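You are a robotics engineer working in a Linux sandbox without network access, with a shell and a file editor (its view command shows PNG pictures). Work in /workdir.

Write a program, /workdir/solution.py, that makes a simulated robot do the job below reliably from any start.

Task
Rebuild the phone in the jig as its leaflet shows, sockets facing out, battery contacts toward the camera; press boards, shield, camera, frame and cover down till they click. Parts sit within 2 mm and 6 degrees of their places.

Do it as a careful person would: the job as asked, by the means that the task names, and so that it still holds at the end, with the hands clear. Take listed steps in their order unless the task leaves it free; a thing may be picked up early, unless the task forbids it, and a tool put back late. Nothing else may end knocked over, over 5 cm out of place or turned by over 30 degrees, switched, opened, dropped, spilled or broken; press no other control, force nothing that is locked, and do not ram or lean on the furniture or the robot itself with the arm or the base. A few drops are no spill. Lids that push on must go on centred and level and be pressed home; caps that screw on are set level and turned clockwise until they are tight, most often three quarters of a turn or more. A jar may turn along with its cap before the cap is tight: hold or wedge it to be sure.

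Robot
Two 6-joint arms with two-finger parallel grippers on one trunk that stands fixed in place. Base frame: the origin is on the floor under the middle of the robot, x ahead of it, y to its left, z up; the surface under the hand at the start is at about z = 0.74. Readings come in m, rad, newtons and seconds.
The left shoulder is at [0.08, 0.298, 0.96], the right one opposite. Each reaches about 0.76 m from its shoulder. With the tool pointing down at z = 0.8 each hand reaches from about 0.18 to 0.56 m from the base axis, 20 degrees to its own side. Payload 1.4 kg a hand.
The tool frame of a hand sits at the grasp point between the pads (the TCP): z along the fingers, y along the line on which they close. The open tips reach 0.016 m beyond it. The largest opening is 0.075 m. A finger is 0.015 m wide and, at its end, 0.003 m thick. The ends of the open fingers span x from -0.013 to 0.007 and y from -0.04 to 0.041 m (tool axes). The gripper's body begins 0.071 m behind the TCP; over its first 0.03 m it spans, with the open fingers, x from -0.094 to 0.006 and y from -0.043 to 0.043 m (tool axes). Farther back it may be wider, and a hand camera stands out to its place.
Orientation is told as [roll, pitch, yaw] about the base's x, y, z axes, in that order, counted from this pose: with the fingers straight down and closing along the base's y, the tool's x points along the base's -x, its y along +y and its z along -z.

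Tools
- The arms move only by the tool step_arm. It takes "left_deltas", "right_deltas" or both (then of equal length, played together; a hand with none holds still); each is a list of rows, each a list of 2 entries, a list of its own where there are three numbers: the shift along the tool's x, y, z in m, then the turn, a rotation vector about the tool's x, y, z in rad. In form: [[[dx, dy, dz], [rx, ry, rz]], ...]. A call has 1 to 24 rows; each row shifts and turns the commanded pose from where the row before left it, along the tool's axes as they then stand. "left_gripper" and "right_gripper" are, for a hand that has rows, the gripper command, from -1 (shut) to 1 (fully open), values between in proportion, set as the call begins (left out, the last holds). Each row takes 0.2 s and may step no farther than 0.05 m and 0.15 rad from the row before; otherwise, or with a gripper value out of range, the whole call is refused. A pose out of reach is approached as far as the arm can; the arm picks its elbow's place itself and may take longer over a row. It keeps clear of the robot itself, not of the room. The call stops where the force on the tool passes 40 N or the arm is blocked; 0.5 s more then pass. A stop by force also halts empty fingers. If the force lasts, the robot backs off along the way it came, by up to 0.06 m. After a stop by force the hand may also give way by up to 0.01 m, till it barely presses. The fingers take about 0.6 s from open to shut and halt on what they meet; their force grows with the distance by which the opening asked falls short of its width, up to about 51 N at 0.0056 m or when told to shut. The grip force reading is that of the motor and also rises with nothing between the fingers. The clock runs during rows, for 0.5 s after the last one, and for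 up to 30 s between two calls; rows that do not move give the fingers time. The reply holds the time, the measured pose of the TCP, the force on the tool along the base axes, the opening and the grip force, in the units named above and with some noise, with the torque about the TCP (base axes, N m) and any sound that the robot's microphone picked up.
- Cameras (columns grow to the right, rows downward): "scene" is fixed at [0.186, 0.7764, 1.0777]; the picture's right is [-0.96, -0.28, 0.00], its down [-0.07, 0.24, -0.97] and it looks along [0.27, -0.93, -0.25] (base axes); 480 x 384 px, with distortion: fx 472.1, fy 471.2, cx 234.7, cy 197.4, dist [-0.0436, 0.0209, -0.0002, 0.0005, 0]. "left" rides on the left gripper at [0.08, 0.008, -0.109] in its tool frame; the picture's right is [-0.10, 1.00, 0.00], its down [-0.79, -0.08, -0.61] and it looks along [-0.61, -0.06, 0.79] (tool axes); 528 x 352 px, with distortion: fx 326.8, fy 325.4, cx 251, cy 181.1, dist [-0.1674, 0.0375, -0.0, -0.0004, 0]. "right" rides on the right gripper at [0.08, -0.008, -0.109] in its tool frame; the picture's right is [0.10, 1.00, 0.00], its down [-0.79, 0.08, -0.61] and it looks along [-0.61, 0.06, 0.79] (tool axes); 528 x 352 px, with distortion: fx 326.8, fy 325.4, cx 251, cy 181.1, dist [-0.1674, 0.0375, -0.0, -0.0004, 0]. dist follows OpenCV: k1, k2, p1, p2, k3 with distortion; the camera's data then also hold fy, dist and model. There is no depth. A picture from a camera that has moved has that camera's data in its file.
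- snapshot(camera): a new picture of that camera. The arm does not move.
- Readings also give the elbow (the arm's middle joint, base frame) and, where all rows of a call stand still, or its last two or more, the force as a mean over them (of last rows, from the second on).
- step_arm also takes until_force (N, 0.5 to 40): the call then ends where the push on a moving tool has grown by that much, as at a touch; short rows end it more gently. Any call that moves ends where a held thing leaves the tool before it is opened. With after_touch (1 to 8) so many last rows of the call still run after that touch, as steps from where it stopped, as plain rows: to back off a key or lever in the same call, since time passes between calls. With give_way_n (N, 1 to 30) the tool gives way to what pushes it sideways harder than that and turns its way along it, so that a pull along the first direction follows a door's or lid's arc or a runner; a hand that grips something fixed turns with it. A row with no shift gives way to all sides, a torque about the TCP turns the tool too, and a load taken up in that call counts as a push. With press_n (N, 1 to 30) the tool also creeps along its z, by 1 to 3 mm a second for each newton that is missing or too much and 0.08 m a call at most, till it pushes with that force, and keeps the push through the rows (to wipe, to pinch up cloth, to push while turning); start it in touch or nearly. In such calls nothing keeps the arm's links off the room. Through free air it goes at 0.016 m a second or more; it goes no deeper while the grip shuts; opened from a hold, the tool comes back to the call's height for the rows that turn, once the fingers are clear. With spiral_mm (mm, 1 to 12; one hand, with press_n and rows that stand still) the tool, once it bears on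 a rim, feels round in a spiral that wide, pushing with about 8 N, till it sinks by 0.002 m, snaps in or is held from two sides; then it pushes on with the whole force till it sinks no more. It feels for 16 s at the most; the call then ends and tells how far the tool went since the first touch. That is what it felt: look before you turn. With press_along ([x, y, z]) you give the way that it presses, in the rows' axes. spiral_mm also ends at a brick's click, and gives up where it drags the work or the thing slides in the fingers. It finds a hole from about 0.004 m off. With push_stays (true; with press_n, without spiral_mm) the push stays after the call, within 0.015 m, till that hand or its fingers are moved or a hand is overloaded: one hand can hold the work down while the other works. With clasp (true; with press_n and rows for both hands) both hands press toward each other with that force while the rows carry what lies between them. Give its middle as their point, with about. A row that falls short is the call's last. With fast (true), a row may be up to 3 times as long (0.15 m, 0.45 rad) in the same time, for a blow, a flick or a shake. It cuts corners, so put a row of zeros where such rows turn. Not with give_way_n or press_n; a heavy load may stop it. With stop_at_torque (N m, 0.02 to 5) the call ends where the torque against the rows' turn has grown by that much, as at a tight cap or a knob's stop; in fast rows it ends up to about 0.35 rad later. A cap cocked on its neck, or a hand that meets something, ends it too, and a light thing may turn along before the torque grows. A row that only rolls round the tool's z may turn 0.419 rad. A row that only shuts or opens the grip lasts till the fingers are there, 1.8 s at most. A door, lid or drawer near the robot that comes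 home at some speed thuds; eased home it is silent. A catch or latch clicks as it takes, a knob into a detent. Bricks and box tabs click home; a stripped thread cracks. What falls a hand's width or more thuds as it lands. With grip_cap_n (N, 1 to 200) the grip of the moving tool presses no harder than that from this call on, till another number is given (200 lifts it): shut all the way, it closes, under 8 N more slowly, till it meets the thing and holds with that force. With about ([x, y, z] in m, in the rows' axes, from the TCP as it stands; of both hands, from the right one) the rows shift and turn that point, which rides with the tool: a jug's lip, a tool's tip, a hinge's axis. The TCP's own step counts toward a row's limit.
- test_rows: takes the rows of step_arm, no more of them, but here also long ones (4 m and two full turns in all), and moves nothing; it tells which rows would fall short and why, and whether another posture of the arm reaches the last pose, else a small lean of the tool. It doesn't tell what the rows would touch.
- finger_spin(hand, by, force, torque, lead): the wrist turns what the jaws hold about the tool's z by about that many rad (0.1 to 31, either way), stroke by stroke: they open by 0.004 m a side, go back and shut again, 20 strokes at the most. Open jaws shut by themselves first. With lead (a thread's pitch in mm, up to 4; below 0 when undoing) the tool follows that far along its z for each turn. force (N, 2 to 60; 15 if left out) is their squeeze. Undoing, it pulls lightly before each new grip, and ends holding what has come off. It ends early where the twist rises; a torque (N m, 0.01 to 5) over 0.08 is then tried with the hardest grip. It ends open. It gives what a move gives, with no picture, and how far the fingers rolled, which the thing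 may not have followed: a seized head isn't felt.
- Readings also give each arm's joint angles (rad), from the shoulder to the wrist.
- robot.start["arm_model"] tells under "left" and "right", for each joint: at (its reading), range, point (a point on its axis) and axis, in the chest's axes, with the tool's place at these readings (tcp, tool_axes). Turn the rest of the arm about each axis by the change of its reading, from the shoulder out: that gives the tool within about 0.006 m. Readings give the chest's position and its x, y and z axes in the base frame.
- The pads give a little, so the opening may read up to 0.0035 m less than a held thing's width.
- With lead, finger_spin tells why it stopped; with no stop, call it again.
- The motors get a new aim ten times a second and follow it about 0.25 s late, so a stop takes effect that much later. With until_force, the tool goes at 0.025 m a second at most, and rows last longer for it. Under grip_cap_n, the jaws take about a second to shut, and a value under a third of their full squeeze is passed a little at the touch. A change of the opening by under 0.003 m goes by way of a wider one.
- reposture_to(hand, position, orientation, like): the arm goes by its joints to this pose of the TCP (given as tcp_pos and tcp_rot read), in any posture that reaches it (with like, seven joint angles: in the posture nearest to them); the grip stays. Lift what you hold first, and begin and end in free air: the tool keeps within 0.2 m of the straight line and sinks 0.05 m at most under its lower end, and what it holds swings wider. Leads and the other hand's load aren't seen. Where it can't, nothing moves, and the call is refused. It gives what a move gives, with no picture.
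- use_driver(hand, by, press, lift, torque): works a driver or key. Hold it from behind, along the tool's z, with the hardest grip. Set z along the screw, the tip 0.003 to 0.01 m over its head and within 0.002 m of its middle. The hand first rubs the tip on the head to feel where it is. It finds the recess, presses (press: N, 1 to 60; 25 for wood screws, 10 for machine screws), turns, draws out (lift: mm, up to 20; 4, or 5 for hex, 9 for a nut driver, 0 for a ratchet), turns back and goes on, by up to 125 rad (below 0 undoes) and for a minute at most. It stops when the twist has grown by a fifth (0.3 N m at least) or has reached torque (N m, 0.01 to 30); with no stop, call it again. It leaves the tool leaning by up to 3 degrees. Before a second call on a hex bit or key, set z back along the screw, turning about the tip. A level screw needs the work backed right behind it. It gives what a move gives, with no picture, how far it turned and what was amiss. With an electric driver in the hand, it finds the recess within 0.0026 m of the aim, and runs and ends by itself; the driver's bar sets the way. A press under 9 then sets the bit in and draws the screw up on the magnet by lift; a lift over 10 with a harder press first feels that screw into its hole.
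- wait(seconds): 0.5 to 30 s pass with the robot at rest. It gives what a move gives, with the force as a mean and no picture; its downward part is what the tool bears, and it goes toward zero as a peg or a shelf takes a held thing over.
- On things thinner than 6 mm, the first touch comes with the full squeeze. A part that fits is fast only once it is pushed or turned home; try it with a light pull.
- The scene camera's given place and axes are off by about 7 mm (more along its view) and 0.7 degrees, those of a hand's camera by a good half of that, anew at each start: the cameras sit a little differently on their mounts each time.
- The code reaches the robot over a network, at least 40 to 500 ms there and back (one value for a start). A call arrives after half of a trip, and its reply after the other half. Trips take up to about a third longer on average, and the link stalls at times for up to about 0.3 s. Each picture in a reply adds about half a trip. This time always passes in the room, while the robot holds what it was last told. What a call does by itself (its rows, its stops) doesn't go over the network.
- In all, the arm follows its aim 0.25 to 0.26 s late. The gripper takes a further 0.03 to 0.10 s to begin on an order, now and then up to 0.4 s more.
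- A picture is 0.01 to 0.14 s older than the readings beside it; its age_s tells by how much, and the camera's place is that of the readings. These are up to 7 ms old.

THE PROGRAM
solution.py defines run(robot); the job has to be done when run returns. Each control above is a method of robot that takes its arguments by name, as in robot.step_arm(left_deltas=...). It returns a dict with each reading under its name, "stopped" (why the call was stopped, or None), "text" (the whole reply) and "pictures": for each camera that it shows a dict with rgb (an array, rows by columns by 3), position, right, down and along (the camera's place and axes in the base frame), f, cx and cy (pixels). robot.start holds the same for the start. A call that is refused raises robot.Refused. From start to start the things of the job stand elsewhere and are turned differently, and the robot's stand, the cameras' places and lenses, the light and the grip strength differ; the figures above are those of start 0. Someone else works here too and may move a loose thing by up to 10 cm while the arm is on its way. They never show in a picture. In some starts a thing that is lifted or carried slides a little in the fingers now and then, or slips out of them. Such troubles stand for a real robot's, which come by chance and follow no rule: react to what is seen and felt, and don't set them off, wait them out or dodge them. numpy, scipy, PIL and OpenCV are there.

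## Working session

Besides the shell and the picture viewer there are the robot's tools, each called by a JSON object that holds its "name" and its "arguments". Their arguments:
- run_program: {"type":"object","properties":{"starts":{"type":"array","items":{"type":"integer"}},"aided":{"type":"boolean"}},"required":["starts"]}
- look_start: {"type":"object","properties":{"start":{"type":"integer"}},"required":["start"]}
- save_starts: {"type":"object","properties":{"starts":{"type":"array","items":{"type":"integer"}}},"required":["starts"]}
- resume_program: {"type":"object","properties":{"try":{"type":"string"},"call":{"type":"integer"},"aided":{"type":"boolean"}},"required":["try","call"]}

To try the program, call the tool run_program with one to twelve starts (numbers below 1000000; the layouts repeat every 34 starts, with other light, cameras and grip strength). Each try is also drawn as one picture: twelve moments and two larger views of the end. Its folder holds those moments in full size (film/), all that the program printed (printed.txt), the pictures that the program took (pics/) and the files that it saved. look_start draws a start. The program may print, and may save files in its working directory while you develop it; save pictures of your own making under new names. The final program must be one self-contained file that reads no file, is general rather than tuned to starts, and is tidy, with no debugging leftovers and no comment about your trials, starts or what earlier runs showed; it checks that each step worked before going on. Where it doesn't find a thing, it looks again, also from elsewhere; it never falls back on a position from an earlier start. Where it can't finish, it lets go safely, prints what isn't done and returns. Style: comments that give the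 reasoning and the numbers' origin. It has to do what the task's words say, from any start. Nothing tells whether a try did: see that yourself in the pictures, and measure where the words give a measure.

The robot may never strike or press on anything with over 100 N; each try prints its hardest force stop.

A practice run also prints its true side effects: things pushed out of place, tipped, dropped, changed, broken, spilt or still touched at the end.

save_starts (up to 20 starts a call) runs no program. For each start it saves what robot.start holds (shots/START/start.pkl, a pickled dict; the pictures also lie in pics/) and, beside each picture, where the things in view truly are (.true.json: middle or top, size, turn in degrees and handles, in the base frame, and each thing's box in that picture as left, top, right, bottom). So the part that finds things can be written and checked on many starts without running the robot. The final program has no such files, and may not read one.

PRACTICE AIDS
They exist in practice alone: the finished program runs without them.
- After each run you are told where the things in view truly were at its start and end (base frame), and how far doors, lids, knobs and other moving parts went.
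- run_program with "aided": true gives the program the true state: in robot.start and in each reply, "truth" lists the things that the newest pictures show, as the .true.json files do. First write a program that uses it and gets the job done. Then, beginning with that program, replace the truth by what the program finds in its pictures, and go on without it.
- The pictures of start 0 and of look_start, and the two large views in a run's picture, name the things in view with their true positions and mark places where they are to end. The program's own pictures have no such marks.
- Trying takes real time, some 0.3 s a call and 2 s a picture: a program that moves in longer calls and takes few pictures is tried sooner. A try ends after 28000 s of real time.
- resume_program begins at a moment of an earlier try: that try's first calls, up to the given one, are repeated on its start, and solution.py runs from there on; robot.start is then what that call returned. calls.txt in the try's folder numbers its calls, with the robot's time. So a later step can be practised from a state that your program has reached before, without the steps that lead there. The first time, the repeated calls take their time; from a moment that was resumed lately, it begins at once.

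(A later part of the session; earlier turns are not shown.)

```bash
cd /workdir && ls -la && wc -l src/*.py && cat src/a_geometry.py src/b_shapes.py
```

```text
total 140192
drwxr-xr-x 10 agent agent     4096 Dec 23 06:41 .
drwxr-xr-x 22 root  root      4096 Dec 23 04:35 ..
drwxr-xr-x  2 agent agent     4096 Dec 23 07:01 __pycache__
-rw-r--r--  1 agent agent     5574 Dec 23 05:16 ba.py
-rwxr-xr-x  1 agent agent       52 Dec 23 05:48 build.sh
-rw-r--r--  1 agent agent     2964 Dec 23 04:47 dev.py
-rw-r--r--  1 agent agent     4206 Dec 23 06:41 devh.py
-rw-r--r--  1 agent agent     3681 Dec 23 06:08 exp1.py
-rw-r--r--  1 agent agent     1425 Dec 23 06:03 exp2.py
-rw-r--r--  1 agent agent     1384 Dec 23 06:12 exp3.py
-rw-r--r--  1 agent agent      781 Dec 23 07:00 exp4.py
-rw-r--r--  1 agent agent     1809 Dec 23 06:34 exp5.py
-rw-r--r--  1 agent agent     5455 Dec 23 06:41 exp6.py
-rw-r--r--  1 agent agent 58211476 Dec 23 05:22 greyV2.pkl
-rw-r--r--  1 agent agent 42528643 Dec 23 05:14 jigV2.pkl
-rw-r--r--  1 agent agent     1405 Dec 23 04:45 kin.py
-rw-r--r--  1 agent agent    12706 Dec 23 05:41 layouts.pkl
-rw-r--r--  1 agent agent     9960 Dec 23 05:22 m_all.py
-rw-r--r--  1 agent agent      975 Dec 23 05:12 m_finger.py
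-rw-r--r--  1 agent agent      817 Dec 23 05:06 models.py
-rw-r--r--  1 agent agent      813 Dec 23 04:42 mont.py
drwxr-xr-x  2 agent agent     4096 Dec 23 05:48 old
-rw-r--r--  1 agent agent     7764 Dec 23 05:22 par.json
drwxr-xr-x  2 agent agent     4096 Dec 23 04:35 pics
-rw-r--r--  1 agent agent    52816 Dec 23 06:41 prog.py
drwxr-xr-x 23 agent agent     4096 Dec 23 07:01 runs
drwxr-xr-x 36 agent agent     4096 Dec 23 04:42 shots
-rw-r--r--  1 agent agent       63 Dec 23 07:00 solution.py
drwxr-xr-x  2 agent agent     4096 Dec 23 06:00 src
drwxr-xr-x  3 agent agent     4096 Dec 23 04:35 start0
-rw-r--r--  1 agent agent     2002 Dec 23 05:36 t24.py
-rw-r--r--  1 agent agent      706 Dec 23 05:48 t5.py
-rw-r--r--  1 agent agent     4189 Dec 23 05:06 tools.py
-rw-r--r--  1 agent agent     1701 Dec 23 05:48 u1.py
-rw-r--r--  1 agent agent      512 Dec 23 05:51 u2.py
-rw-r--r--  1 agent agent     1285 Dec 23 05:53 u3.py
-rw-r--r--  1 agent agent     1302 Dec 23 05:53 u4.py
-rw-r--r--  1 agent agent      743 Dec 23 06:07 u5.py
-rw-r--r--  1 agent agent      465 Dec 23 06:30 u6.py
drwxr-xr-x  2 agent agent     4096 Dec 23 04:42 v
-rw-r--r--  1 agent agent    12273 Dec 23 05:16 vis.py
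-rw-r--r--  1 agent agent 42555483 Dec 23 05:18 whiteV3.pkl
   79 src/a_geometry.py
  199 src/b_shapes.py
  313 src/c_vision.py
  233 src/d_arm.py
  188 src/e_bench.py
 1012 total
import copy
import itertools

import cv2
import numpy as np
from scipy.linalg import block_diag
from scipy.ndimage import gaussian_filter1d
from scipy.spatial import ConvexHull
from scipy.spatial.transform import Rotation


# ---------------------------------------------------------------------------------------------
# Poses are 4 x 4 matrices in mm. A twist is a small shift (mm) followed by a turn (rad), and a
# spread is the covariance of such a twist.

def turn(vector):
    return cv2.Rodrigues(np.array(vector, float))[0]


def pose(position=(0, 0, 0), axes=None, yaw=0.0):
    matrix = np.eye(4)
    matrix[:3, :3] = turn([0, 0, np.radians(yaw)]) if axes is None else axes
    matrix[:3, 3] = position
    return matrix


def inverse(matrix):
    return np.linalg.inv(matrix)


def apply(matrix, points):
    return np.asarray(points, float) @ matrix[:3, :3].T + matrix[:3, 3]


def from_twist(twist):
    return pose(twist[:3], turn(twist[3:]))


def to_twist(matrix):
    return np.r_[matrix[:3, 3], Rotation.from_matrix(matrix[:3, :3]).as_rotvec()]


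def twist_between(start, end):
    """The shift and the turn from one pose to another, both along the room's axes."""
    return to_twist(pose(end[:3, 3] - start[:3, 3], end[:3, :3] @ start[:3, :3].T))


def moved(start, twist):
    return pose(start[:3, 3] + twist[:3], turn(twist[3:]) @ start[:3, :3])


def raised(start, height):
    return pose([0, 0, height]) @ start


def adjoint(matrix):
    """Carries a twist from the axes of a pose into those that the pose is given in."""
    axes = matrix[:3, :3]
    return np.block([[axes, np.cross(matrix[:3, 3], axes, axisb=0, axisc=0)], [np.zeros((3, 3)), axes]])


def spread(shift, degrees):
    """A spread from standard deviations along and about the three axes."""
    return np.diag(np.r_[np.broadcast_to(shift, 3), np.radians(np.broadcast_to(degrees, 3))] ** 2)


def root(covariance):
    values, vectors = np.linalg.eigh(covariance)
    return vectors * np.sqrt(np.maximum(values, 0))


def yaw_of(matrix):
    return np.degrees(np.arctan2(matrix[1, 0], matrix[0, 0]))


def lean_of(matrix):
    return np.degrees(np.arccos(np.clip(matrix[2, 2], -1, 1)))


# ---------------------------------------------------------------------------------------------
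# Shapes. Each thing is a few convex solids. Its origin is the middle of its underside, and its
# y runs toward the camera end of the phone. Sizes (mm) and colours (RGB) are measured from
# pictures of the hand cameras, to about 0.2 mm. A fourth colour entry of 1 marks a shiny face.

class Solid:
    """A convex body: the planes that bound it, its edges and its colours."""

    def __init__(self, low, high, top, side=None):
        low, high = np.asarray(low, float), np.asarray(high, float)
        self.corners = np.vstack([low, high])
        planes = ConvexHull(self.corners).equations
        self.planes = planes[np.unique(planes.round(4), axis=0, return_index=True)[1]]
        self.edges = np.concatenate([np.stack([high, np.roll(high, -1, 0)], 1),
                                     np.stack([low, np.roll(low, -1, 0)], 1),
                                     np.stack([low, high], 1)])
        self.top = np.r_[top, 0][:4].astype(float)
        self.side = self.top * [0.7, 0.7, 0.7, 1] if side is None else np.r_[side, 0][:4].astype(float)
        if high[0, 2] - low[0, 2] < 0.1:
            self.edges = self.edges[:len(high)]


def span(half_x, half_y, x=0.0, y=0.0):
    return x - half_x, x + half_x, y - half_y, y + half_y


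def outline(limits, radius, steps):
    """The corners of a rectangle (left, right, near, far), themselves rounded in so many steps."""
    left, right, near, far = limits
    radius = min(radius, (right - left) / 2 - 0.01, (far - near) / 2 - 0.01)
    centres = [(right - radius, far - radius), (left + radius, far - radius),
               (left + radius, near + radius), (right - radius, near + radius)]
    angles = np.linspace(0, np.pi / 2, steps + 1)
    return np.array([(x + radius * np.cos(angle), y + radius * np.sin(angle))
                     for quarter, (x, y) in enumerate(centres) for angle in angles + quarter * np.pi / 2])


def prism(corners, low, high, top, side=None):
    ones = np.ones((len(corners), 1))
    return Solid(np.hstack([corners, low * ones]), np.hstack([corners, max(high, low + 0.02) * ones]), top, side)


def block(limits, low, high, top, side=None, radius=0.0):
    return prism(outline(limits, radius, 0 if radius == 0 else 2 if radius < 2 else 4), low, high, top, side)


def disc(radius, low, high, top, side=None, x=0.0, y=0.0):
    return block(span(radius, radius, x, y), low, high, top, side, radius)


def patch(limits, height, colour, radius=0.0):
    """Print on a face."""
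    return block(limits, height, height, colour, colour, radius)


def wall(half_x, half_y, radius, width, low, high, top, side):
    """A wall of that width just inside a rounded rectangle."""
    outer = outline(span(half_x, half_y), radius, 3)
    inner = outline(span(half_x - width, half_y - width), radius - width, 3)
    return [prism(np.array([outer[i - 1], outer[i], inner[i], inner[i - 1]]), low, high, top, side)
            for i in range(len(outer))]


MAT_COLOUR = (108, 138, 115)
SILVER, SILVER_SIDE = (130, 132, 122, 1), (105, 106, 96, 1)
CHIP, DARK = (42, 43, 42), (22, 22, 21)
PINK, PINK_SIDE = (165, 110, 118), (85, 56, 58)
BOTH = (-1, 1)


def jig_shape():
    blue, steel, steel_side = (50, 72, 105), (120, 125, 125, 1), (80, 92, 95)
    solids = [block(span(41.8, 79.7), -24, -16.9, blue, (32, 50, 70), 5.6), block(span(22, 48.5), -16.9, 0, blue, blue)]
    solids += [disc(3, -15.3, -15.3, (130, 132, 130), x=36 * i, y=74 * j) for i in BOTH for j in BOTH]
    for j in BOTH:
        solids += [block(span(31.9, 6.8, y=55.2 * j), -16.9, 0.3, (95, 98, 98), steel_side),
                   block(span(31.9, 1.55, y=60.45 * j), 0.3, 1.1, steel, steel_side)]
        solids += [block(span(1.55, 5.3, 30.35 * i, 53.6 * j), 0.3, 1.1, steel, steel_side) for i in BOTH]
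    return solids


def chassis_shape():
    gold, bed = (165, 125, 65), (85, 85, 72, 1)
    return [block(span(27.5, 57.5), 0, 3.1, (36, 36, 35), (33, 33, 31), 6.7),
            *wall(27.5, 57.5, 6.7, 1.0, 3.1, 4.4, (44, 44, 42), (30, 30, 29)),
            block((-24.45, 24.45, 11, 36), 3.1, 4, bed, DARK), block((18.45, 24.45, -18, 11), 3.1, 4, bed, DARK),
            patch(span(20, 23, -4.45, -15.5), 3.12, (135, 137, 135)),
            patch((-20, 11.1, -27.6, -2.5), 3.16, (160, 162, 160), 1.5),
            patch(span(1.9, 1, -17.55, 46.4), 3.2, gold), patch(span(2.45, 1, 0, 45.95), 3.2, gold),
            patch(span(4.85, 1, -10.5, -48), 3.2, gold), patch(span(3.45, 1, 14.1, -48), 3.2, gold)]


def white_board_shape():
    posts = [(2.7, 4.5, -56, -14), (3.2, 3.4, 40, -14), (5.6, 4, 22, -60), (6.1, 4.6, 34, 56),
             (3.7, 3.9, -8, -14), (8.2, 3.9, -42, -60), (17, 8.3, -46, 54), (1.8, 5.8, -24.6, 28.8)]
    return [block(span(84.5, 84.5), 0, 5.6, (165, 165, 162), (95, 98, 92), 5.6),
            *(block(span(*post), 5.6, 12 if post[2] == 34 else 14, PINK, PINK_SIDE) for post in posts)]


def grey_board_shape():
    return [block(span(84.8, 99.9), 0, 5.3, (105, 108, 112, 1), (70, 72, 75, 1), 5.7),
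            block(span(15.1, 12, 0, -76), 5.3, 14, PINK, PINK_SIDE)]


def logic_shape():
    teal, teal_side, fence = (38, 88, 86), (25, 48, 44), (150, 150, 143, 1)
    return [block((-24.55, 24.55, 1.9, 27.1), 0, 1, teal, teal_side), block((18.4, 24.55, -27.1, 1.9), 0, 1, teal, teal_side),
            block(span(7.9, 6.95, 13, 14.6), 1, 3.6, SILVER, SILVER_SIDE),
            block(span(8.6, 6.5, -11, 14.6), 1, 2.6, fence, fence), patch(span(7.6, 5.5, -11, 14.6), 2.6, (38, 44, 46))]


def shield_shape():
    return [block(span(10.15, 8.15), 0, 2.7, (155, 157, 145, 1), SILVER_SIDE),
            *(patch(span(0.4, 0.4, 3.5 * i, -4.4), 2.7, CHIP) for i in range(-2, 3))]


def buzzer_shape():
    return [disc(5.4, 0, 4.3, (140, 105, 45, 1), (125, 100, 45)), disc(3.5, 4.3, 4.8, CHIP, CHIP)]


def earphone_shape():
    return [block(span(4.4, 6.9), 0, 4.8, (42, 76, 125), (33, 50, 80)), patch(span(3.3, 1.6, -0.3, -3.4), 4.8, (125, 105, 60, 1))]


def camera_shape():
    return [block(span(5.9, 5.9), 0, 5.25, SILVER, SILVER_SIDE), disc(4.35, 5.25, 7.2, (45, 45, 48), (28, 28, 28)),
            disc(2.2, 7.2, 7.2, (40, 62, 90))]


def speaker_shape():
    return [block(span(8.4, 6.05), 0, 4.6, (50, 52, 50), (34, 36, 34)),
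            patch(span(7.35, 5.1), 4.62, (165, 167, 165), 2.6), patch(span(5.55, 3.35), 4.66, (55, 57, 58), 1.9)]


def port_shape():
    return [block(span(12, 6.15), 0, 1.2, (42, 110, 52), (30, 66, 33)),
            block(span(4.2, 3.05, 0.5, -2.9), 1.2, 4.35, SILVER, SILVER_SIDE),
            block(span(4.4, 2.65, 0.5, 3.4), 1.2, 4, CHIP, DARK), block(span(2, 1.8, -8.9), 1.2, 1.8, (115, 95, 48))]


def frame_shape():
    white, white_side = (185, 190, 186), (150, 158, 148)
    left, right, near, far = -25.5, 15.9, -39.1, 8.1        # the battery's window
    deck = outline(span(28.2, 58.3), 7.3, 3)
    pieces = [np.vstack([deck[deck[:, 1] > 0], [(-28.2, far), (28.2, far)]]),
              np.vstack([deck[deck[:, 1] < 0], [(28.2, near), (-28.2, near)]]),
              outline((-28.2, left, near, far), 0, 0), outline((right, 28.2, near, far), 0, 0)]
    screws = [(-21.9, 50), (-21.9, 14.3), (21.2, 30.1), (21.2, 14.2), (20.1, -42.3), (-0.5, -53.2)]
    return [*wall(29.55, 59.7, 8.8, 1.6, 0, 4.4, white, white_side), *wall(28.2, 58.3, 7.3, 1.2, 4.4, 7, white, white_side),
            *(prism(piece, 7, 7.45, white, white_side) for piece in pieces),
            patch(span(6.55, 6, -0.3, 46.4), 7.45, (70, 55, 58, 1)),
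            *(patch(span(0.95, 0.95, x, y), 7.45, (70, 72, 70)) for x, y in screws),
            *(patch(span(5.3, 0.3, 13.65, -48 + 2.2 * i), 7.45, (65, 60, 60)) for i in (-1, 0, 1))]


def battery_shape():
    yellow = (135, 140, 40)
    return [block(span(19.7, 22.8), 0, 5.9, (42, 42, 38), (30, 33, 30), 0.85),
            patch((-18.6, 18.7, -22.2, -17.3), 5.9, yellow), patch((-11.5, 11.6, -2.1, 6.1), 5.9, yellow),
            patch((-17.1, -5.9, 19, 22.6), 5.9, (140, 112, 60))]       # the contacts, at the end of +y


def cover_shape():
    return [block(span(29.4, 59.55), 0, 4.3, (150, 45, 45), (95, 34, 32), 9),
            patch(span(5.35, 5.35, 0.1, 46.5), 4.3, (40, 36, 36, 1), 4), disc(1.8, 4.3, 4.3, (190, 185, 165), x=11.15, y=46.7),
            *(patch(span(5.4, 0.3, 13.85, -48.2 + 2.2 * i), 4.3, (50, 22, 22)) for i in (-1, 0, 1))]


def fingers_shape(gap):
    """Both fingers along the tool's axes; their side toward the camera is flat, at x = 6.5."""
    grey = (52, 54, 53)
    # For each cross section: z, x of the back, how far the inner face recedes, thickness.
    sections = [(16, -5.8, 0, 2.8), (-10.6, -28, 0.6, 6.9), (-45, -61.8, 3.5, 18.4), (-80, -90, 3.5, 23)]
    solids = []
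    for side in BOTH:
        rings = [[(back, side * (gap / 2 + inner), z), (6.5, side * (gap / 2 + inner), z),
                  (6.5, side * (gap / 2 + inner + thick), z), (back, side * (gap / 2 + inner + 1), z)]
                 for z, back, inner, thick in sections]
        tip, shank, base = (Solid(upper, lower, grey, grey) for lower, upper in zip(rings, rings[1:]))
        shank.edges, base.edges = shank.edges[8:], base.edges[:0]       # the base only hides things
        solids += [tip, shank, base]
    return solids


class Thing:
    """A shape, its pose and the spread of that. The pose of what a hand carries is in its camera's axes."""

    def __init__(self, name, solids):
        self.name = name
        self.pose, self.spread, self.carried = None, np.zeros((6, 6)), False
        self.reshape(solids)

    def reshape(self, solids):
        self.solids = solids
        self.edges = np.concatenate([solid.edges for solid in solids])
        self.corners = np.concatenate([solid.corners for solid in solids])
        self.height = self.corners[:, 2].max()
```

```bash
cd /workdir && cat src/c_vision.py
```

```text
# ---------------------------------------------------------------------------------------------
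# Seeing. The readings are off by more than the parts may be, so every pose that matters comes
# from laying the shapes' edges over those of a picture.

class Picture:
    """A picture, addressed in the pixels of an ideal pinhole camera centred on its axis."""

    def __init__(self, data):
        self.rgb = np.asarray(data["rgb"], np.float32)
        self.f = data["f"]
        self.scale = np.array([data["f"], data.get("fy", data["f"])])
        self.centre = np.array([data["cx"], data["cy"]])
        self.dist = data.get("dist", np.zeros(5))
        axes = np.array([data["right"], data["down"], data["along"]]).T
        self.pose = pose(1000 * np.array(data["position"]), Rotation.from_matrix(axes).as_matrix())

    def halved(self):
        small = copy.copy(self)
        small.rgb, small.f, small.scale, small.centre = cv2.pyrDown(self.rgb), self.f / 2, self.scale / 2, self.centre / 2
        return small

    def project(self, points):
        return self.f * points[..., :2] / np.maximum(points[..., 2:], 1.0)

    def pixels(self, uv):
        k1, k2, p1, p2, k3 = self.dist
        x, y = uv[..., 0] / self.f, uv[..., 1] / self.f
        r2 = np.minimum(x * x + y * y, 2.0)         # the lens's polynomial folds back far outside the picture
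        radial = 1 + r2 * (k1 + r2 * (k2 + r2 * k3))
        bent = np.stack([x * radial + 2 * p1 * x * y + p2 * (r2 + 2 * x * x),
                         y * radial + 2 * p2 * x * y + p1 * (r2 + 2 * y * y)], -1)
        return bent * self.scale + self.centre

    def inside(self, uv, margin=2):
        xy = self.pixels(uv)
        return ((xy >= margin) & (xy <= np.array(self.rgb.shape[1::-1]) - 1 - margin)).all(-1)

    def sample(self, uv):
        xy = self.pixels(uv).astype(np.float32)
        return cv2.remap(self.rgb, xy, None, cv2.INTER_CUBIC, borderMode=cv2.BORDER_REPLICATE)


def cast(rays, placed):
    """Depth, colour and owner of what each ray (x / z, y / z) meets first, of (thing, pose in the camera)."""
    shape = rays.shape[:-1]
    u, v = np.ascontiguousarray(rays.reshape(-1, 2).T)
    rays = np.array([u, v, np.ones(len(u))])
    depth, owner = np.full(len(u), 1e6), np.full(len(u), -1)
    colour = np.tile(np.r_[MAT_COLOUR, 0.0], (len(u), 1))
    for index, (thing, at) in enumerate(placed):
        for solid in thing.solids:
            corners = apply(at, solid.corners)
            box = corners[:, :2] / np.maximum(corners[:, 2:], 1.0)
            low, high = box.min(0), box.max(0)
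            near = np.flatnonzero((u >= low[0]) & (u <= high[0]) & (v >= low[1]) & (v <= high[1]))
            normals = solid.planes[:, :3] @ at[:3, :3].T
            outside = solid.planes[:, 3] - normals @ at[:3, 3]
            front = outside > 0
            if not len(near) or not front.any():
                continue
            # In terms of 1 / depth, a ray enters at the least value of the faces turned to the camera.
            nearness = (normals / -outside[:, None]) @ rays[:, near]
            face, enter = nearness[front].argmin(0), nearness[front].min(0)
            hit = (enter > nearness[~front].max(0)) & (enter * depth[near] > 1)
            depth[near[hit]], owner[near[hit]] = 1 / enter[hit], index
            upward = solid.planes[front, 2][face[hit]] > 0.7
            colour[near[hit]] = np.where(upward[:, None], solid.top, solid.side)
    return depth.reshape(shape), colour.reshape(shape + (4,)), owner.reshape(shape)


class Edges:
    """Points on the visible edges of the first few placed things, and where the picture has each."""

    SPACING = 3.5       # px between the points of an edge
    STEP = 0.5          # px between the samples of a profile across it
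    HALF = 6            # samples to either side that make up a profile; the lens blurs by about 1 px

    def __init__(self, picture, placed, count, reach):
        rows = np.vstack([self.strew(picture, *placed[index], index) for index in range(count)])
        rows = rows[picture.inside(picture.project(rows[:, :3]), 4)]
        uv, normal = picture.project(rows[:, :3]), rows[:, [4, 3]] * [1, -1]
        depth, colour, _ = cast(self.across(uv, normal, np.array([-0.05, 0.05])) / picture.f, placed)
        seen = (depth.min(1) > rows[:, 2] - 0.3) & (np.abs(colour[:, 0] - colour[:, 1]).max(1) > 12)
        self.points, self.uv, self.normal = rows[seen, :3], uv[seen], normal[seen]
        self.weight, self.owner = rows[seen, 5], rows[seen, 6].astype(int)
        self.place = self.worth = np.zeros((0, 3))
        if seen.any():
            self.find(picture, placed, reach, colour[seen, :, 3].max(1) > 0)

    def strew(self, picture, thing, at, index):
        """Rows of: point in the camera, direction in the picture, weight, index."""
        ends = apply(at, thing.edges)
        ends = ends[ends[:, :, 2].min(1) > 10]
        line = np.diff(picture.project(ends), axis=1)[:, 0]
        length = np.linalg.norm(line, axis=1)
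        count = np.where(length < 0.8, 0, np.maximum(1, np.round(length / self.SPACING))).astype(int)
        which = np.repeat(np.arange(len(ends)), count)
        share = (np.arange(len(which)) - np.repeat(np.cumsum(count) - count, count) + 0.5) / count[which]
        start, end = ends[which, 0], ends[which, 1]
        along = share * start[:, 2] / (share * start[:, 2] + (1 - share) * end[:, 2])
        return np.c_[start + along[:, None] * (end - start), line[which] / length[which, None],
                     np.minimum(1, length[which] / count[which] / self.SPACING), np.full(len(which), index)]

    @staticmethod
    def across(uv, normal, offsets):
        return uv[:, None] + offsets[:, None] * normal[:, None]

    def find(self, picture, placed, reach, shiny):
        """Sets the three best places of each point along its normal (px), and their worth (0 to 1)."""
        step, half, extra = self.STEP, self.HALF, round(reach / self.STEP)
        offsets = np.arange(-half, half + 1) * step
        window = np.exp(-0.5 * (offsets / 2.0) ** 2)

        # The change of colour to be expected across the edge, neighbouring edges included.
        near = self.across(self.uv, self.normal, (np.arange(-half - 1, half + 1) + 0.5) * step)
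        expected = np.diff(cast(near / picture.f, placed)[1][..., :3], axis=1)
        expected = gaussian_filter1d(expected, 0.9 / step, axis=1, mode="constant")
        size = np.sqrt((expected ** 2).sum(2) @ window)[:, None] + 1e-3

        # The change found in the picture, averaged along the edge against the grain.
        far = self.across(self.uv, self.normal, (np.arange(-half - extra - 1, half + extra + 1) + 0.5) * step)
        along = (self.normal[:, ::-1] * [-1, 1])[:, None]
        found = sum(picture.sample(far + side * along) for side in (-1.2, 0, 1.2)) / 3
        found = gaussian_filter1d(np.diff(found, axis=1), 0.5 / step, axis=1)
        found = np.lib.stride_tricks.sliding_window_view(found, len(window), axis=1)
        response = np.einsum("nsck,nkc->ns", found, window[:, None] * expected) / size
        energy = np.sqrt(np.einsum("nsck,nsck,k->ns", found, found, window))
        gain = response / size

        # A shiny face may mirror anything, so a plain step of any colour counts as its edge too.
        bump = np.exp(-0.5 * (offsets / 0.9) ** 2)
        plain = np.linalg.norm(found[shiny] @ (bump * window / np.sqrt(window @ bump ** 2)), axis=2)
        odd = plain.max(1) > 1.4 * response[shiny].max(1)
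        odd_rows = np.flatnonzero(shiny)[odd]
        response[odd_rows], gain[shiny] = plain[odd], 1
        self.weight[odd_rows] *= 0.5

        # A peak is worth more the more alike the profiles are, in form and, within what light does, in size.
        before, middle, after = response[:, :-2], response[:, 1:-1], response[:, 2:]
        likeness, gain = middle / (energy[:, 1:-1] + 1), gain[:, 1:-1]
        worth = (np.clip((likeness - 0.45) / 0.35, 0, 1) * np.clip((gain - 0.15) / 0.35, 0, 1)
                 * np.clip(4 / np.maximum(gain, 1e-3) - 0.5, 0.3, 1) * np.clip(middle / 10, 0, 1))
        worth *= (middle > before) & (middle >= after)
        place = step * (np.arange(1 - extra, extra) + 0.5 * (after - before) / np.maximum(2 * middle - after - before, 1e-6))
        best = np.argsort(-worth, axis=1)[:, :3]
        self.worth = np.take_along_axis(worth, best, 1) * self.weight[:, None]
        self.place = np.where(self.worth > 0, np.take_along_axis(place, best, 1), 0)

    def slopes(self, picture, frame):
        """How far each point moves along its normal (px) for a twist of that frame."""
        depth = self.points[:, 2:]
        pull = picture.f * np.c_[self.normal / depth, -(self.normal * self.points[:, :2]).sum(1, keepdims=True) / depth ** 2]
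        pull = pull @ frame[:3, :3]
        return np.c_[pull, np.cross(apply(inverse(frame), self.points), pull)]


def agreement(place, worth, shift, scale):
    """For points shifted so: the weight and the place of the peak that suits each best."""
    weights = worth / (1 + ((place - shift[:, None]) / scale) ** 2) ** 2
    best = weights.argmax(1), np.arange(len(place))
    return weights[best[::-1]], place[best[::-1]]


def refine(slopes, place, worth, centre, start, scales):
    """A robust fit of unknowns that are expected at centre, give or take 1. Gives them, their score, their precision."""
    unknowns = start
    for scale in scales:
        weights, places = agreement(place, worth, slopes @ unknowns, scale)
        weighted = slopes.T * (weights / scale ** 2)
        precision = weighted @ slopes + np.eye(len(start))
        unknowns = np.linalg.solve(precision, weighted @ places + centre)
    score = agreement(place, worth, slopes @ unknowns, 1.5 * scales[-1])[0].sum() - 0.5 * np.sum((unknowns - centre) ** 2)
    return unknowns, score, precision


def explore(slopes, place, worth, centre):
    """The same where wrong edges may lie nearer than the right ones: refines the best of many random guesses."""
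    guesses = centre + np.random.default_rng(0).standard_normal((1200, len(centre))) * np.linspace(0.3, 1.5, 1200)[:, None]
    some = slice(None, None, 1 + len(place) // 250)
    misses = place[some] - (guesses @ slopes[some].T)[..., None]
    scores = (worth[some] / (1 + misses ** 2 / 6) ** 2).max(2).sum(1) - 0.5 * ((guesses - centre) ** 2).sum(1)
    starts = [np.zeros(len(centre)), *guesses[np.argsort(-scores)[:10]]]
    return max((refine(slopes, place, worth, centre, start, (3, 2.2, 1.6, 1.2, 1, 0.8)) for start in starts), key=lambda fit: fit[1])[0]


class View:
    """The poses of a camera and of the traced things that explain a picture best. Other things only hide these."""

    def __init__(self, picture, camera, pivot, camera_spread, traced, others=(), guess=None):
        self.picture, self.traced, self.others = picture, list(traced), list(others)
        self.first_camera, self.pivot = camera, pose(pivot)
        self.first_poses = [thing.pose for thing in traced]
        # Six unknowns for the camera (about the pivot) and for each thing, in units of their spreads.
        self.roots = [root(camera_spread)] + [root(thing.spread) for thing in traced]
        self.unknowns = np.zeros((len(self.roots), 6)) if guess is None else guess
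        self.update()
        for level, reach in ((picture.halved(), 11), (picture, 7), (picture, 3), (picture, 2.5)):
            self.fit(level, reach)

    def update(self):
        twists = [from_twist(factor @ unknowns) for factor, unknowns in zip(self.roots, self.unknowns)]
        self.camera = self.pivot @ twists[0] @ inverse(self.pivot) @ self.first_camera
        self.poses = [first @ twist for first, twist in zip(self.first_poses, twists[1:])]
        room = inverse(self.camera)
        poses = self.poses + [thing.pose for thing in self.others]
        self.placed = [(thing, at if thing.carried else room @ at) for thing, at in zip(self.traced + self.others, poses)]

    def fit(self, picture, reach):
        edges = Edges(picture, self.placed, len(self.traced), reach)
        standing = ~np.array([thing.carried for thing in self.traced])[edges.owner]
        blocks = [-edges.slopes(picture, inverse(self.camera) @ self.pivot) * standing[:, None]]
        blocks += [edges.slopes(picture, at) * (edges.owner == index)[:, None]
                   for index, (_, at) in enumerate(self.placed[:len(self.traced)])]
        blocks = [block_slopes @ factor for block_slopes, factor in zip(blocks, self.roots)]

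        # Whatever may be more than 1 px off is first sought by itself, the camera before the things.
        steps, shift = np.zeros_like(self.unknowns), np.zeros(len(edges.place))
        for index, slopes in enumerate(blocks if reach > 3 else []):
            rows = slopes.any(1)
            if rows.any() and np.sqrt((slopes[rows] ** 2).sum(1).mean()) > 1:
                steps[index] = explore(slopes[rows], edges.place[rows] - shift[rows, None], edges.worth[rows], -self.unknowns[index])
                shift += slopes @ steps[index]
        slopes = np.hstack(blocks)
        steps, _, precision = refine(slopes, edges.place, edges.worth, -self.unknowns.ravel(), steps.ravel(),
                                              (1.5, 1.2, 1, 0.8, 0.7, 0.7))
        self.unknowns = self.unknowns + steps.reshape(-1, 6)
        factors = block_diag(*self.roots)
        self.covariance = factors @ np.linalg.solve(precision, factors.T)
        self.found = np.bincount(edges.owner, agreement(edges.place, edges.worth, slopes @ steps, 1.0)[0], len(self.traced))
        self.sought = np.bincount(edges.owner, edges.weight, len(self.traced))
        # A third of the edges finds a peak by chance, so a fit gains nothing by bringing more of them into view.
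        self.merit = self.found.sum() - 0.3 * self.sought.sum() - 0.5 * np.sum(self.unknowns ** 2)
        self.update()

    def support(self, *things):
        """The share of those things' edges that the picture bears out."""
        which = [self.traced.index(thing) for thing in things]
        return self.found[which].sum() / (self.sought[which].sum() + 1)

    def spread_of(self, thing=None):
        first = 0 if thing is None else 6 * self.traced.index(thing) + 6
        return self.covariance[first:first + 6, first:first + 6]

    def pose_of(self, thing):
        return self.poses[self.traced.index(thing)]


def best_view(picture, camera, pivot, camera_spread, traced, others=(), good=0.6, restarts=6):
    """Edges are sought within 22 px only, so where the first fit is poor it is begun anew elsewhere."""
    best = View(picture, camera, pivot, camera_spread, traced, others)
    random = np.random.default_rng(0)
    for _ in range(restarts):
        if best.support(*traced) > good:
            break
        guess = 1.3 * random.standard_normal(best.unknowns.shape)
        best = max(best, View(picture, camera, pivot, camera_spread, traced, others, guess), key=lambda view: view.merit)
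    return best


class Plan:
    """A picture redrawn as if from above, for a level plane; in it a thing of unknown place and turn can be sought."""

    def __init__(self, picture, camera, hiding, limits, height, cell):
        self.camera, self.height, self.cell = camera, height, cell
        self.corner = np.array([limits[0], limits[2]], float)
        x, y = np.meshgrid(np.arange(limits[0], limits[1], cell), np.arange(limits[2], limits[3], cell))
        points = apply(inverse(camera), np.stack([x, y, np.full(x.shape, height)], -1))
        uv = picture.project(points)
        self.seen = picture.inside(uv) & (points[..., 2] > 30) & (cast(uv / picture.f, hiding)[2] < 0)
        self.seen = cv2.erode(self.seen.astype(np.uint8), np.ones((3, 3))) > 0
        self.rgb = cv2.GaussianBlur(picture.sample(uv), (0, 0), 0.7)
        self.rgb[~self.seen] = np.median(self.rgb[self.seen], axis=0) if self.seen.any() else 0

    def paint(self, solids, at, slant, radius, ground):
        """The solids as this plan would show them round its middle cell, lowest first; and what they cover."""
        size = 2 * radius + 1
        canvas = np.tile(np.float32([*ground, 0]), (2 * size, 2 * size, 1))
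        for corners, solid in sorted(((apply(at @ offset, solid.corners), solid) for offset, solid in solids),
                                     key=lambda pair: pair[0][:, 2].max()):
            flat = (corners[:, :2] + (corners[:, 2:] - self.height) * slant) / self.cell + radius + 0.25
            flat = np.round(16 * flat).astype(np.int32)
            cv2.fillConvexPoly(canvas, cv2.convexHull(flat), (*solid.side[:3], 1), shift=3)
            cv2.fillConvexPoly(canvas, flat[len(flat) // 2:], (*solid.top[:3], 1), shift=3)
        canvas = cv2.GaussianBlur(cv2.resize(canvas, (size, size), interpolation=cv2.INTER_AREA), (0, 0), 0.7)
        return canvas[..., :3], canvas[..., 3]

    def matches(self, solids, foot, yaws, tile, ground=MAT_COLOUR, count=4):
        """The likeliest poses of (offset, solid) pairs that stand at that height, with their correlation."""
        reach = max(np.linalg.norm(apply(offset, solid.corners)[:, :2], axis=1).max() for offset, solid in solids)
        radius, side = int(reach / self.cell) + 3, int(tile / self.cell)
        padded = cv2.copyMakeBorder(self.rgb, *[radius] * 4, cv2.BORDER_REPLICATE)
        found = []
        # A thing is seen at a slant that changes across the plan, so it is painted anew for each tile.
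        for row, column in itertools.product(range(0, self.seen.shape[0], side), range(0, self.seen.shape[1], side)):
            seen = self.seen[row:row + side, column:column + side]
            if seen.mean() < 0.05:
                continue
            area = padded[row:row + len(seen) + 2 * radius, column:column + seen.shape[1] + 2 * radius]
            middle = self.corner + self.cell * (np.array([column, row]) + side / 2)
            slant = (middle - self.camera[:2, 3]) / (self.camera[2, 3] - self.height)
            for yaw in yaws:
                template = self.paint(solids, pose([0, 0, foot], yaw=yaw), slant, radius, ground)[0]
                likeness = cv2.matchTemplate(area, np.ascontiguousarray(template), cv2.TM_CCOEFF_NORMED)
                _, score, _, cell = cv2.minMaxLoc(likeness)
                found.append((score, pose([*(self.corner + self.cell * (np.array(cell) + [column, row])), foot], yaw=yaw)))
        kept = []
        for score, at in sorted(found, key=lambda pair: -pair[0]):
            if len(kept) < count and all(np.linalg.norm(to_twist(inverse(other) @ at) * [1, 1, 1, 0, 0, reach]) > 0.4 * reach
                                         for _, other in kept):
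                kept.append((score, at))
        return kept
```

```bash
cd /workdir && cat src/d_arm.py
```

```text
# ---------------------------------------------------------------------------------------------
# Moving. "Tool" is the TCP as it is read, "hand" is where the fingers truly are.

TABLE = 740.0
CRUISE = 825.0          # height of the TCP between places: 45 mm under the tips is left above the finished phone
DOWN = np.diag([-1.0, 1.0, -1.0])
# Between the tips' corners on the camera's side, the lowest ones when tilted. They touch 1.4 mm beyond their visible end.
TIP = np.array([6.5, 0.0, 17.4])


class Trouble(Exception):
    """A step did not work; it may work from a new look."""


def tool_axes(heading, tilt):
    """Fingers that close level and lean from straight down toward that heading (degrees)."""
    return turn([0, 0, np.radians(heading)]) @ turn([0, -np.radians(tilt), 0]) @ DOWN


def line(start, end, step=40.0):
    """Poses from start to end, within the 50 mm and 0.15 rad that a row may take."""
    twist = twist_between(start, end)
    count = int(max(1, np.ceil(np.linalg.norm(twist[:3]) / step), np.ceil(np.linalg.norm(twist[3:]) / 0.13)))
    return [moved(start, twist * (i + 1) / count) for i in range(count)]


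class Linkage:
    """An arm's joints, as robot.start tells them."""

    def __init__(self, start, side):
        model = start["arm_model"][side]
        chest = pose(1000 * np.array(start["chest position"]), np.array(start["chest axes"]).T)
        self.used = [i for i, (low, high) in enumerate(model["range"]) if high > low]
        self.rest, self.range = np.array(model["at"])[self.used], np.array(model["range"])[self.used]
        self.points = apply(chest, 1000 * np.array(model["point"])[self.used])
        axes = np.array(model["axis"])[self.used] @ chest[:3, :3].T
        self.axes = axes / np.linalg.norm(axes, axis=1, keepdims=True)
        self.tool = chest @ pose(1000 * np.array(model["tcp"]), Rotation.from_matrix(np.array(model["tool_axes"]).T).as_matrix())

    def forward(self, joints):
        """The tool's pose, and its twist for each joint's turn."""
        chain, points, axes = np.eye(4), [], []
        for point, axis, angle in zip(self.points, self.axes, joints - self.rest):
            points.append(apply(chain, point))
            axes.append(chain[:3, :3] @ axis)
            rotation = turn(axis * angle)
            chain = chain @ pose(point - rotation @ point, rotation)
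        tool = chain @ self.tool
        return tool, np.vstack([np.cross(axes, tool[:3, 3] - np.array(points)).T, np.transpose(axes)])

    def solve(self, tool, joints=None):
        """The joints that come nearest to that pose, and by how much they miss it (mm, with 200 mm to a rad)."""
        joints, weights = self.rest if joints is None else joints, np.repeat([1, 200], 3)
        for _ in range(25):
            reached, jacobian = self.forward(joints)
            miss, jacobian = weights * twist_between(reached, tool), weights[:, None] * jacobian
            if np.linalg.norm(miss) < 0.05:
                break
            step = np.linalg.solve(jacobian.T @ jacobian + 10 * np.eye(6), jacobian.T @ miss)
            joints = np.clip(joints + step / max(1, np.abs(step).max() / 0.4), *self.range.T)
        return joints, np.linalg.norm(miss)

    def reaches(self, tool):
        """With room for the command to lead the tool, and an elbow that is not yet straight."""
        joints, miss = self.solve(tool)
        return miss < 0.3 and joints[2] > 0.45 and (np.abs(joints[:, None] - self.range) > 0.06).all()


class ReadingError:
    """The twist about the TCP that takes the camera from where it is read to where it is.

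    It is a Gaussian process over the pictures so far. Its parts: offsets of the joints (the stated
    2 to 6 degrees), the camera's mount, a sag that changes smoothly with posture, a drift from
    picture to picture, and the error in the first fix of the site that is looked at.
    """

    JOINTS, MOUNT, SITE = 0.028, spread(4, 0.4), spread((12, 12, 0.3), (0.05, 0.05, 2))
    SAG, NEAR_SAG, DRIFT = spread(2.5, 0.4), spread(0.5, 0.1), spread(0.3, 0.06)

    def __init__(self, linkage, mount):
        self.linkage, self.mount = linkage, mount
        self.samples, self.errors, self.noises = [], [], []
        self.inverse_kernel, self.kernel = np.zeros((0, 0)), np.zeros((0, 0))

    def sample(self, joints, site, age):
        tool, jacobian = self.linkage.forward(joints)
        pivot = pose(-tool[:3, 3])
        return dict(joints=joints, time=len(self.samples) - 1 + age, fix=site.fix,
                    arm=np.hstack([self.JOINTS * jacobian, adjoint(pivot @ tool @ self.mount) @ np.sqrt(self.MOUNT)]),
                    site=adjoint(pivot @ site.base.pose) @ np.sqrt(self.SITE))

    def covariance(self, a, b):
        apart = np.sum((a["joints"] - b["joints"]) ** 2)
        return (a["arm"] @ b["arm"].T + (a["fix"] is b["fix"]) * a["site"] @ b["site"].T
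                + self.SAG * np.exp(-apart / (2 * 0.7 ** 2)) + self.NEAR_SAG * np.exp(-apart / (2 * 0.15 ** 2))
                + self.DRIFT * 0.5 ** abs(a["time"] - b["time"]))

    def with_samples(self, sample):
        return np.hstack([np.zeros((6, 0))] + [self.covariance(sample, other) for other in self.samples])

    def learn(self, joints, site, error, noise):
        sample = self.sample(joints, site, 1)
        cross = self.with_samples(sample)
        self.kernel = np.block([[self.kernel, cross.T], [cross, self.covariance(sample, sample) + noise]])
        self.inverse_kernel = np.linalg.inv(self.kernel)
        self.samples.append(sample)
        self.errors.extend(error)

    def predict(self, joints, site, age=0):
        """The error and its spread; age counts the pictures since the last one."""
        sample = self.sample(joints, site, age)
        cross = self.with_samples(sample)
        gain = cross @ self.inverse_kernel
        return gain @ np.array(self.errors), self.covariance(sample, sample) - gain @ cross.T


class Arm:
    STIFFNESS = 1000 * np.array([80, 80, 80, 12, 10, 10])       # N mm a rad, from the force read at known leads

    def __init__(self, robot, side):
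        self.robot, self.side = robot, side
        self.linkage = Linkage(robot.start, side)
        self.read(robot.start)
        self.command, self.load, self.held = self.tool, np.zeros(3), None
        picture = Picture(robot.start["pictures"][side])
        self.mount = inverse(self.tool) @ picture.pose
        self.error = ReadingError(self.linkage, self.mount)

        # The fingers' place before the camera is found from their own edges, as that of a carried thing.
        self.fingers = Thing("fingers", fingers_shape(self.gap))
        self.fingers.pose, self.fingers.carried = inverse(self.mount) @ pose([0, 0, -2]), True
        self.fingers.spread = spread((4, 3, 5), 0.4)
        view = best_view(picture, picture.pose, self.tool[:3, 3], spread(0, 0), [self.fingers], good=0.7)
        self.fingers.pose, self.fingers.spread = view.pose_of(self.fingers), view.spread_of(self.fingers)

    def read(self, reply):
        side = self.side
        self.tool = pose(1000 * np.array(reply[side + "_tcp_pos"]), Rotation.from_euler("xyz", reply[side + "_tcp_rot"]).as_matrix() @ DOWN)
        self.joints = np.array(reply[side + "_joint angles"])[self.linkage.used]
        self.gap, self.force = 1000 * reply[side + "_finger_gap"], np.array(reply[side + "_force"])
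        self.reply = reply

    def picture(self):
        # Shut on nothing, the pads give way by about 1 mm each while the gap reads 0.
        self.fingers.reshape(fingers_shape(self.gap if self.gap > 0.2 else -2))
        return Picture(self.robot.snapshot(camera=self.side)["pictures"][self.side])

    def camera(self, site, age=0):
        """Where the camera truly is, and the spread of that about the TCP."""
        error, error_spread = self.error.predict(self.joints, site, age)
        return moved(self.tool, error) @ self.mount, error_spread

    def hand(self, site):
        return self.camera(site)[0] @ self.fingers.pose

    def tool_for(self, hand, site):
        """The reading at which the hand will truly have that pose."""
        true_tool = tool = hand @ inverse(self.mount @ self.fingers.pose)
        joints = None
        for _ in range(2):
            joints = self.linkage.solve(tool, joints)[0]
            tool = moved(true_tool, -self.error.predict(joints, site)[0])
        return tool

    def follow(self, poses, gap=None, **options):
        """Commands those poses in turn. After a stop the command is no longer known and is taken to be the reading."""
        if gap is not None:
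            options[self.side + "_gripper"] = float(np.clip(gap / 37.5 - 1, -1, 1))
        for first in range(0, len(poses), 24):
            rows = []
            for target in poses[first:first + 24]:
                twist, self.command = to_twist(inverse(self.command) @ target), target
                rows.append([(twist[:3] / 1000).tolist(), twist[3:].tolist()])
            self.read(self.robot.step_arm(**{self.side + "_deltas": rows}, **options))
            if self.reply["stopped"]:
                self.command, self.load = self.tool, np.zeros(3)
                return self.reply["stopped"]
        return None

    def move(self, poses, gap=None):
        stopped = self.follow(poses, gap)
        if stopped:
            raise Trouble(f"the {self.side} arm was stopped: {stopped}")

    def grip(self, gap, **options):
        self.follow([self.command], gap, **options)

    def travel(self, tool, gap=None):
        """Straight up to the cruising height, then by the joints to a place at or above it."""
        start = raised(self.command, max(0, CRUISE - self.command[2, 3]))
        tool = raised(tool, max(0, CRUISE - tool[2, 3]))
        first, last = self.linkage.solve(start, self.joints)[0], self.linkage.solve(tool)[0]
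        poses = line(self.command, start, 15)
        count = int(np.ceil(np.abs(last - first).max() / 0.085))
        for share in np.linspace(0, 1, count + 1)[1:]:
            between = self.linkage.forward(first + share * (last - first))[0]
            poses += line(poses[-1], raised(between, max(0, CRUISE - between[2, 3])), 45)
        self.move(poses, gap)

    def creep(self, tool, sideways, upright, angle=0.02, steps=16):
        """Comes to a reading in small steps.

        The joints stick and then jump by 1 to 3 mm at the tips, so each step only adds part of
        what is missing to the command, till one of the jumps ends near enough.
        """
        for _ in range(steps):
            miss = twist_between(self.tool, tool)
            if np.hypot(*miss[:2]) < sideways and abs(miss[2]) < upright and np.abs(miss[3:]).max() < angle:
                return True
            step = miss * [0.8, 0.8, 0.6, 0.5, 0.5, 0.5]
            self.move(line(self.command, moved(self.command, step), 2.5))
        return False

    def command_turned(self, change):
        joints = self.linkage.solve(self.command, self.joints)[0]
        return self.linkage.forward(joints + change)[0] @ inverse(self.linkage.forward(joints)[0]) @ self.command

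    def bear(self, force, step=6):
        """Has the fingertips push with that force (N).

        Merely lowering the command would bend the soft wrist and let the tips slide off. So each
        joint's command leads by its share of the torque, divided by its stiffness.
        """
        tool, jacobian = self.linkage.forward(self.joints)
        change, self.load = force - self.load, np.array(force, float)
        torque = jacobian.T @ np.r_[change, np.cross(tool[:3, :3] @ TIP, change)]
        target = self.command_turned(torque / self.STIFFNESS)
        self.move(line(self.command, target, step) + [target])

    def lift(self, height):
        """Rises from among the parts. The shoulder has the most friction; it goes first, or the tips would swing out."""
        first = self.command_turned([0, -0.035, 0, 0, 0, 0])
        self.move([first] + line(first, raised(self.command, height + 10), 10))
```

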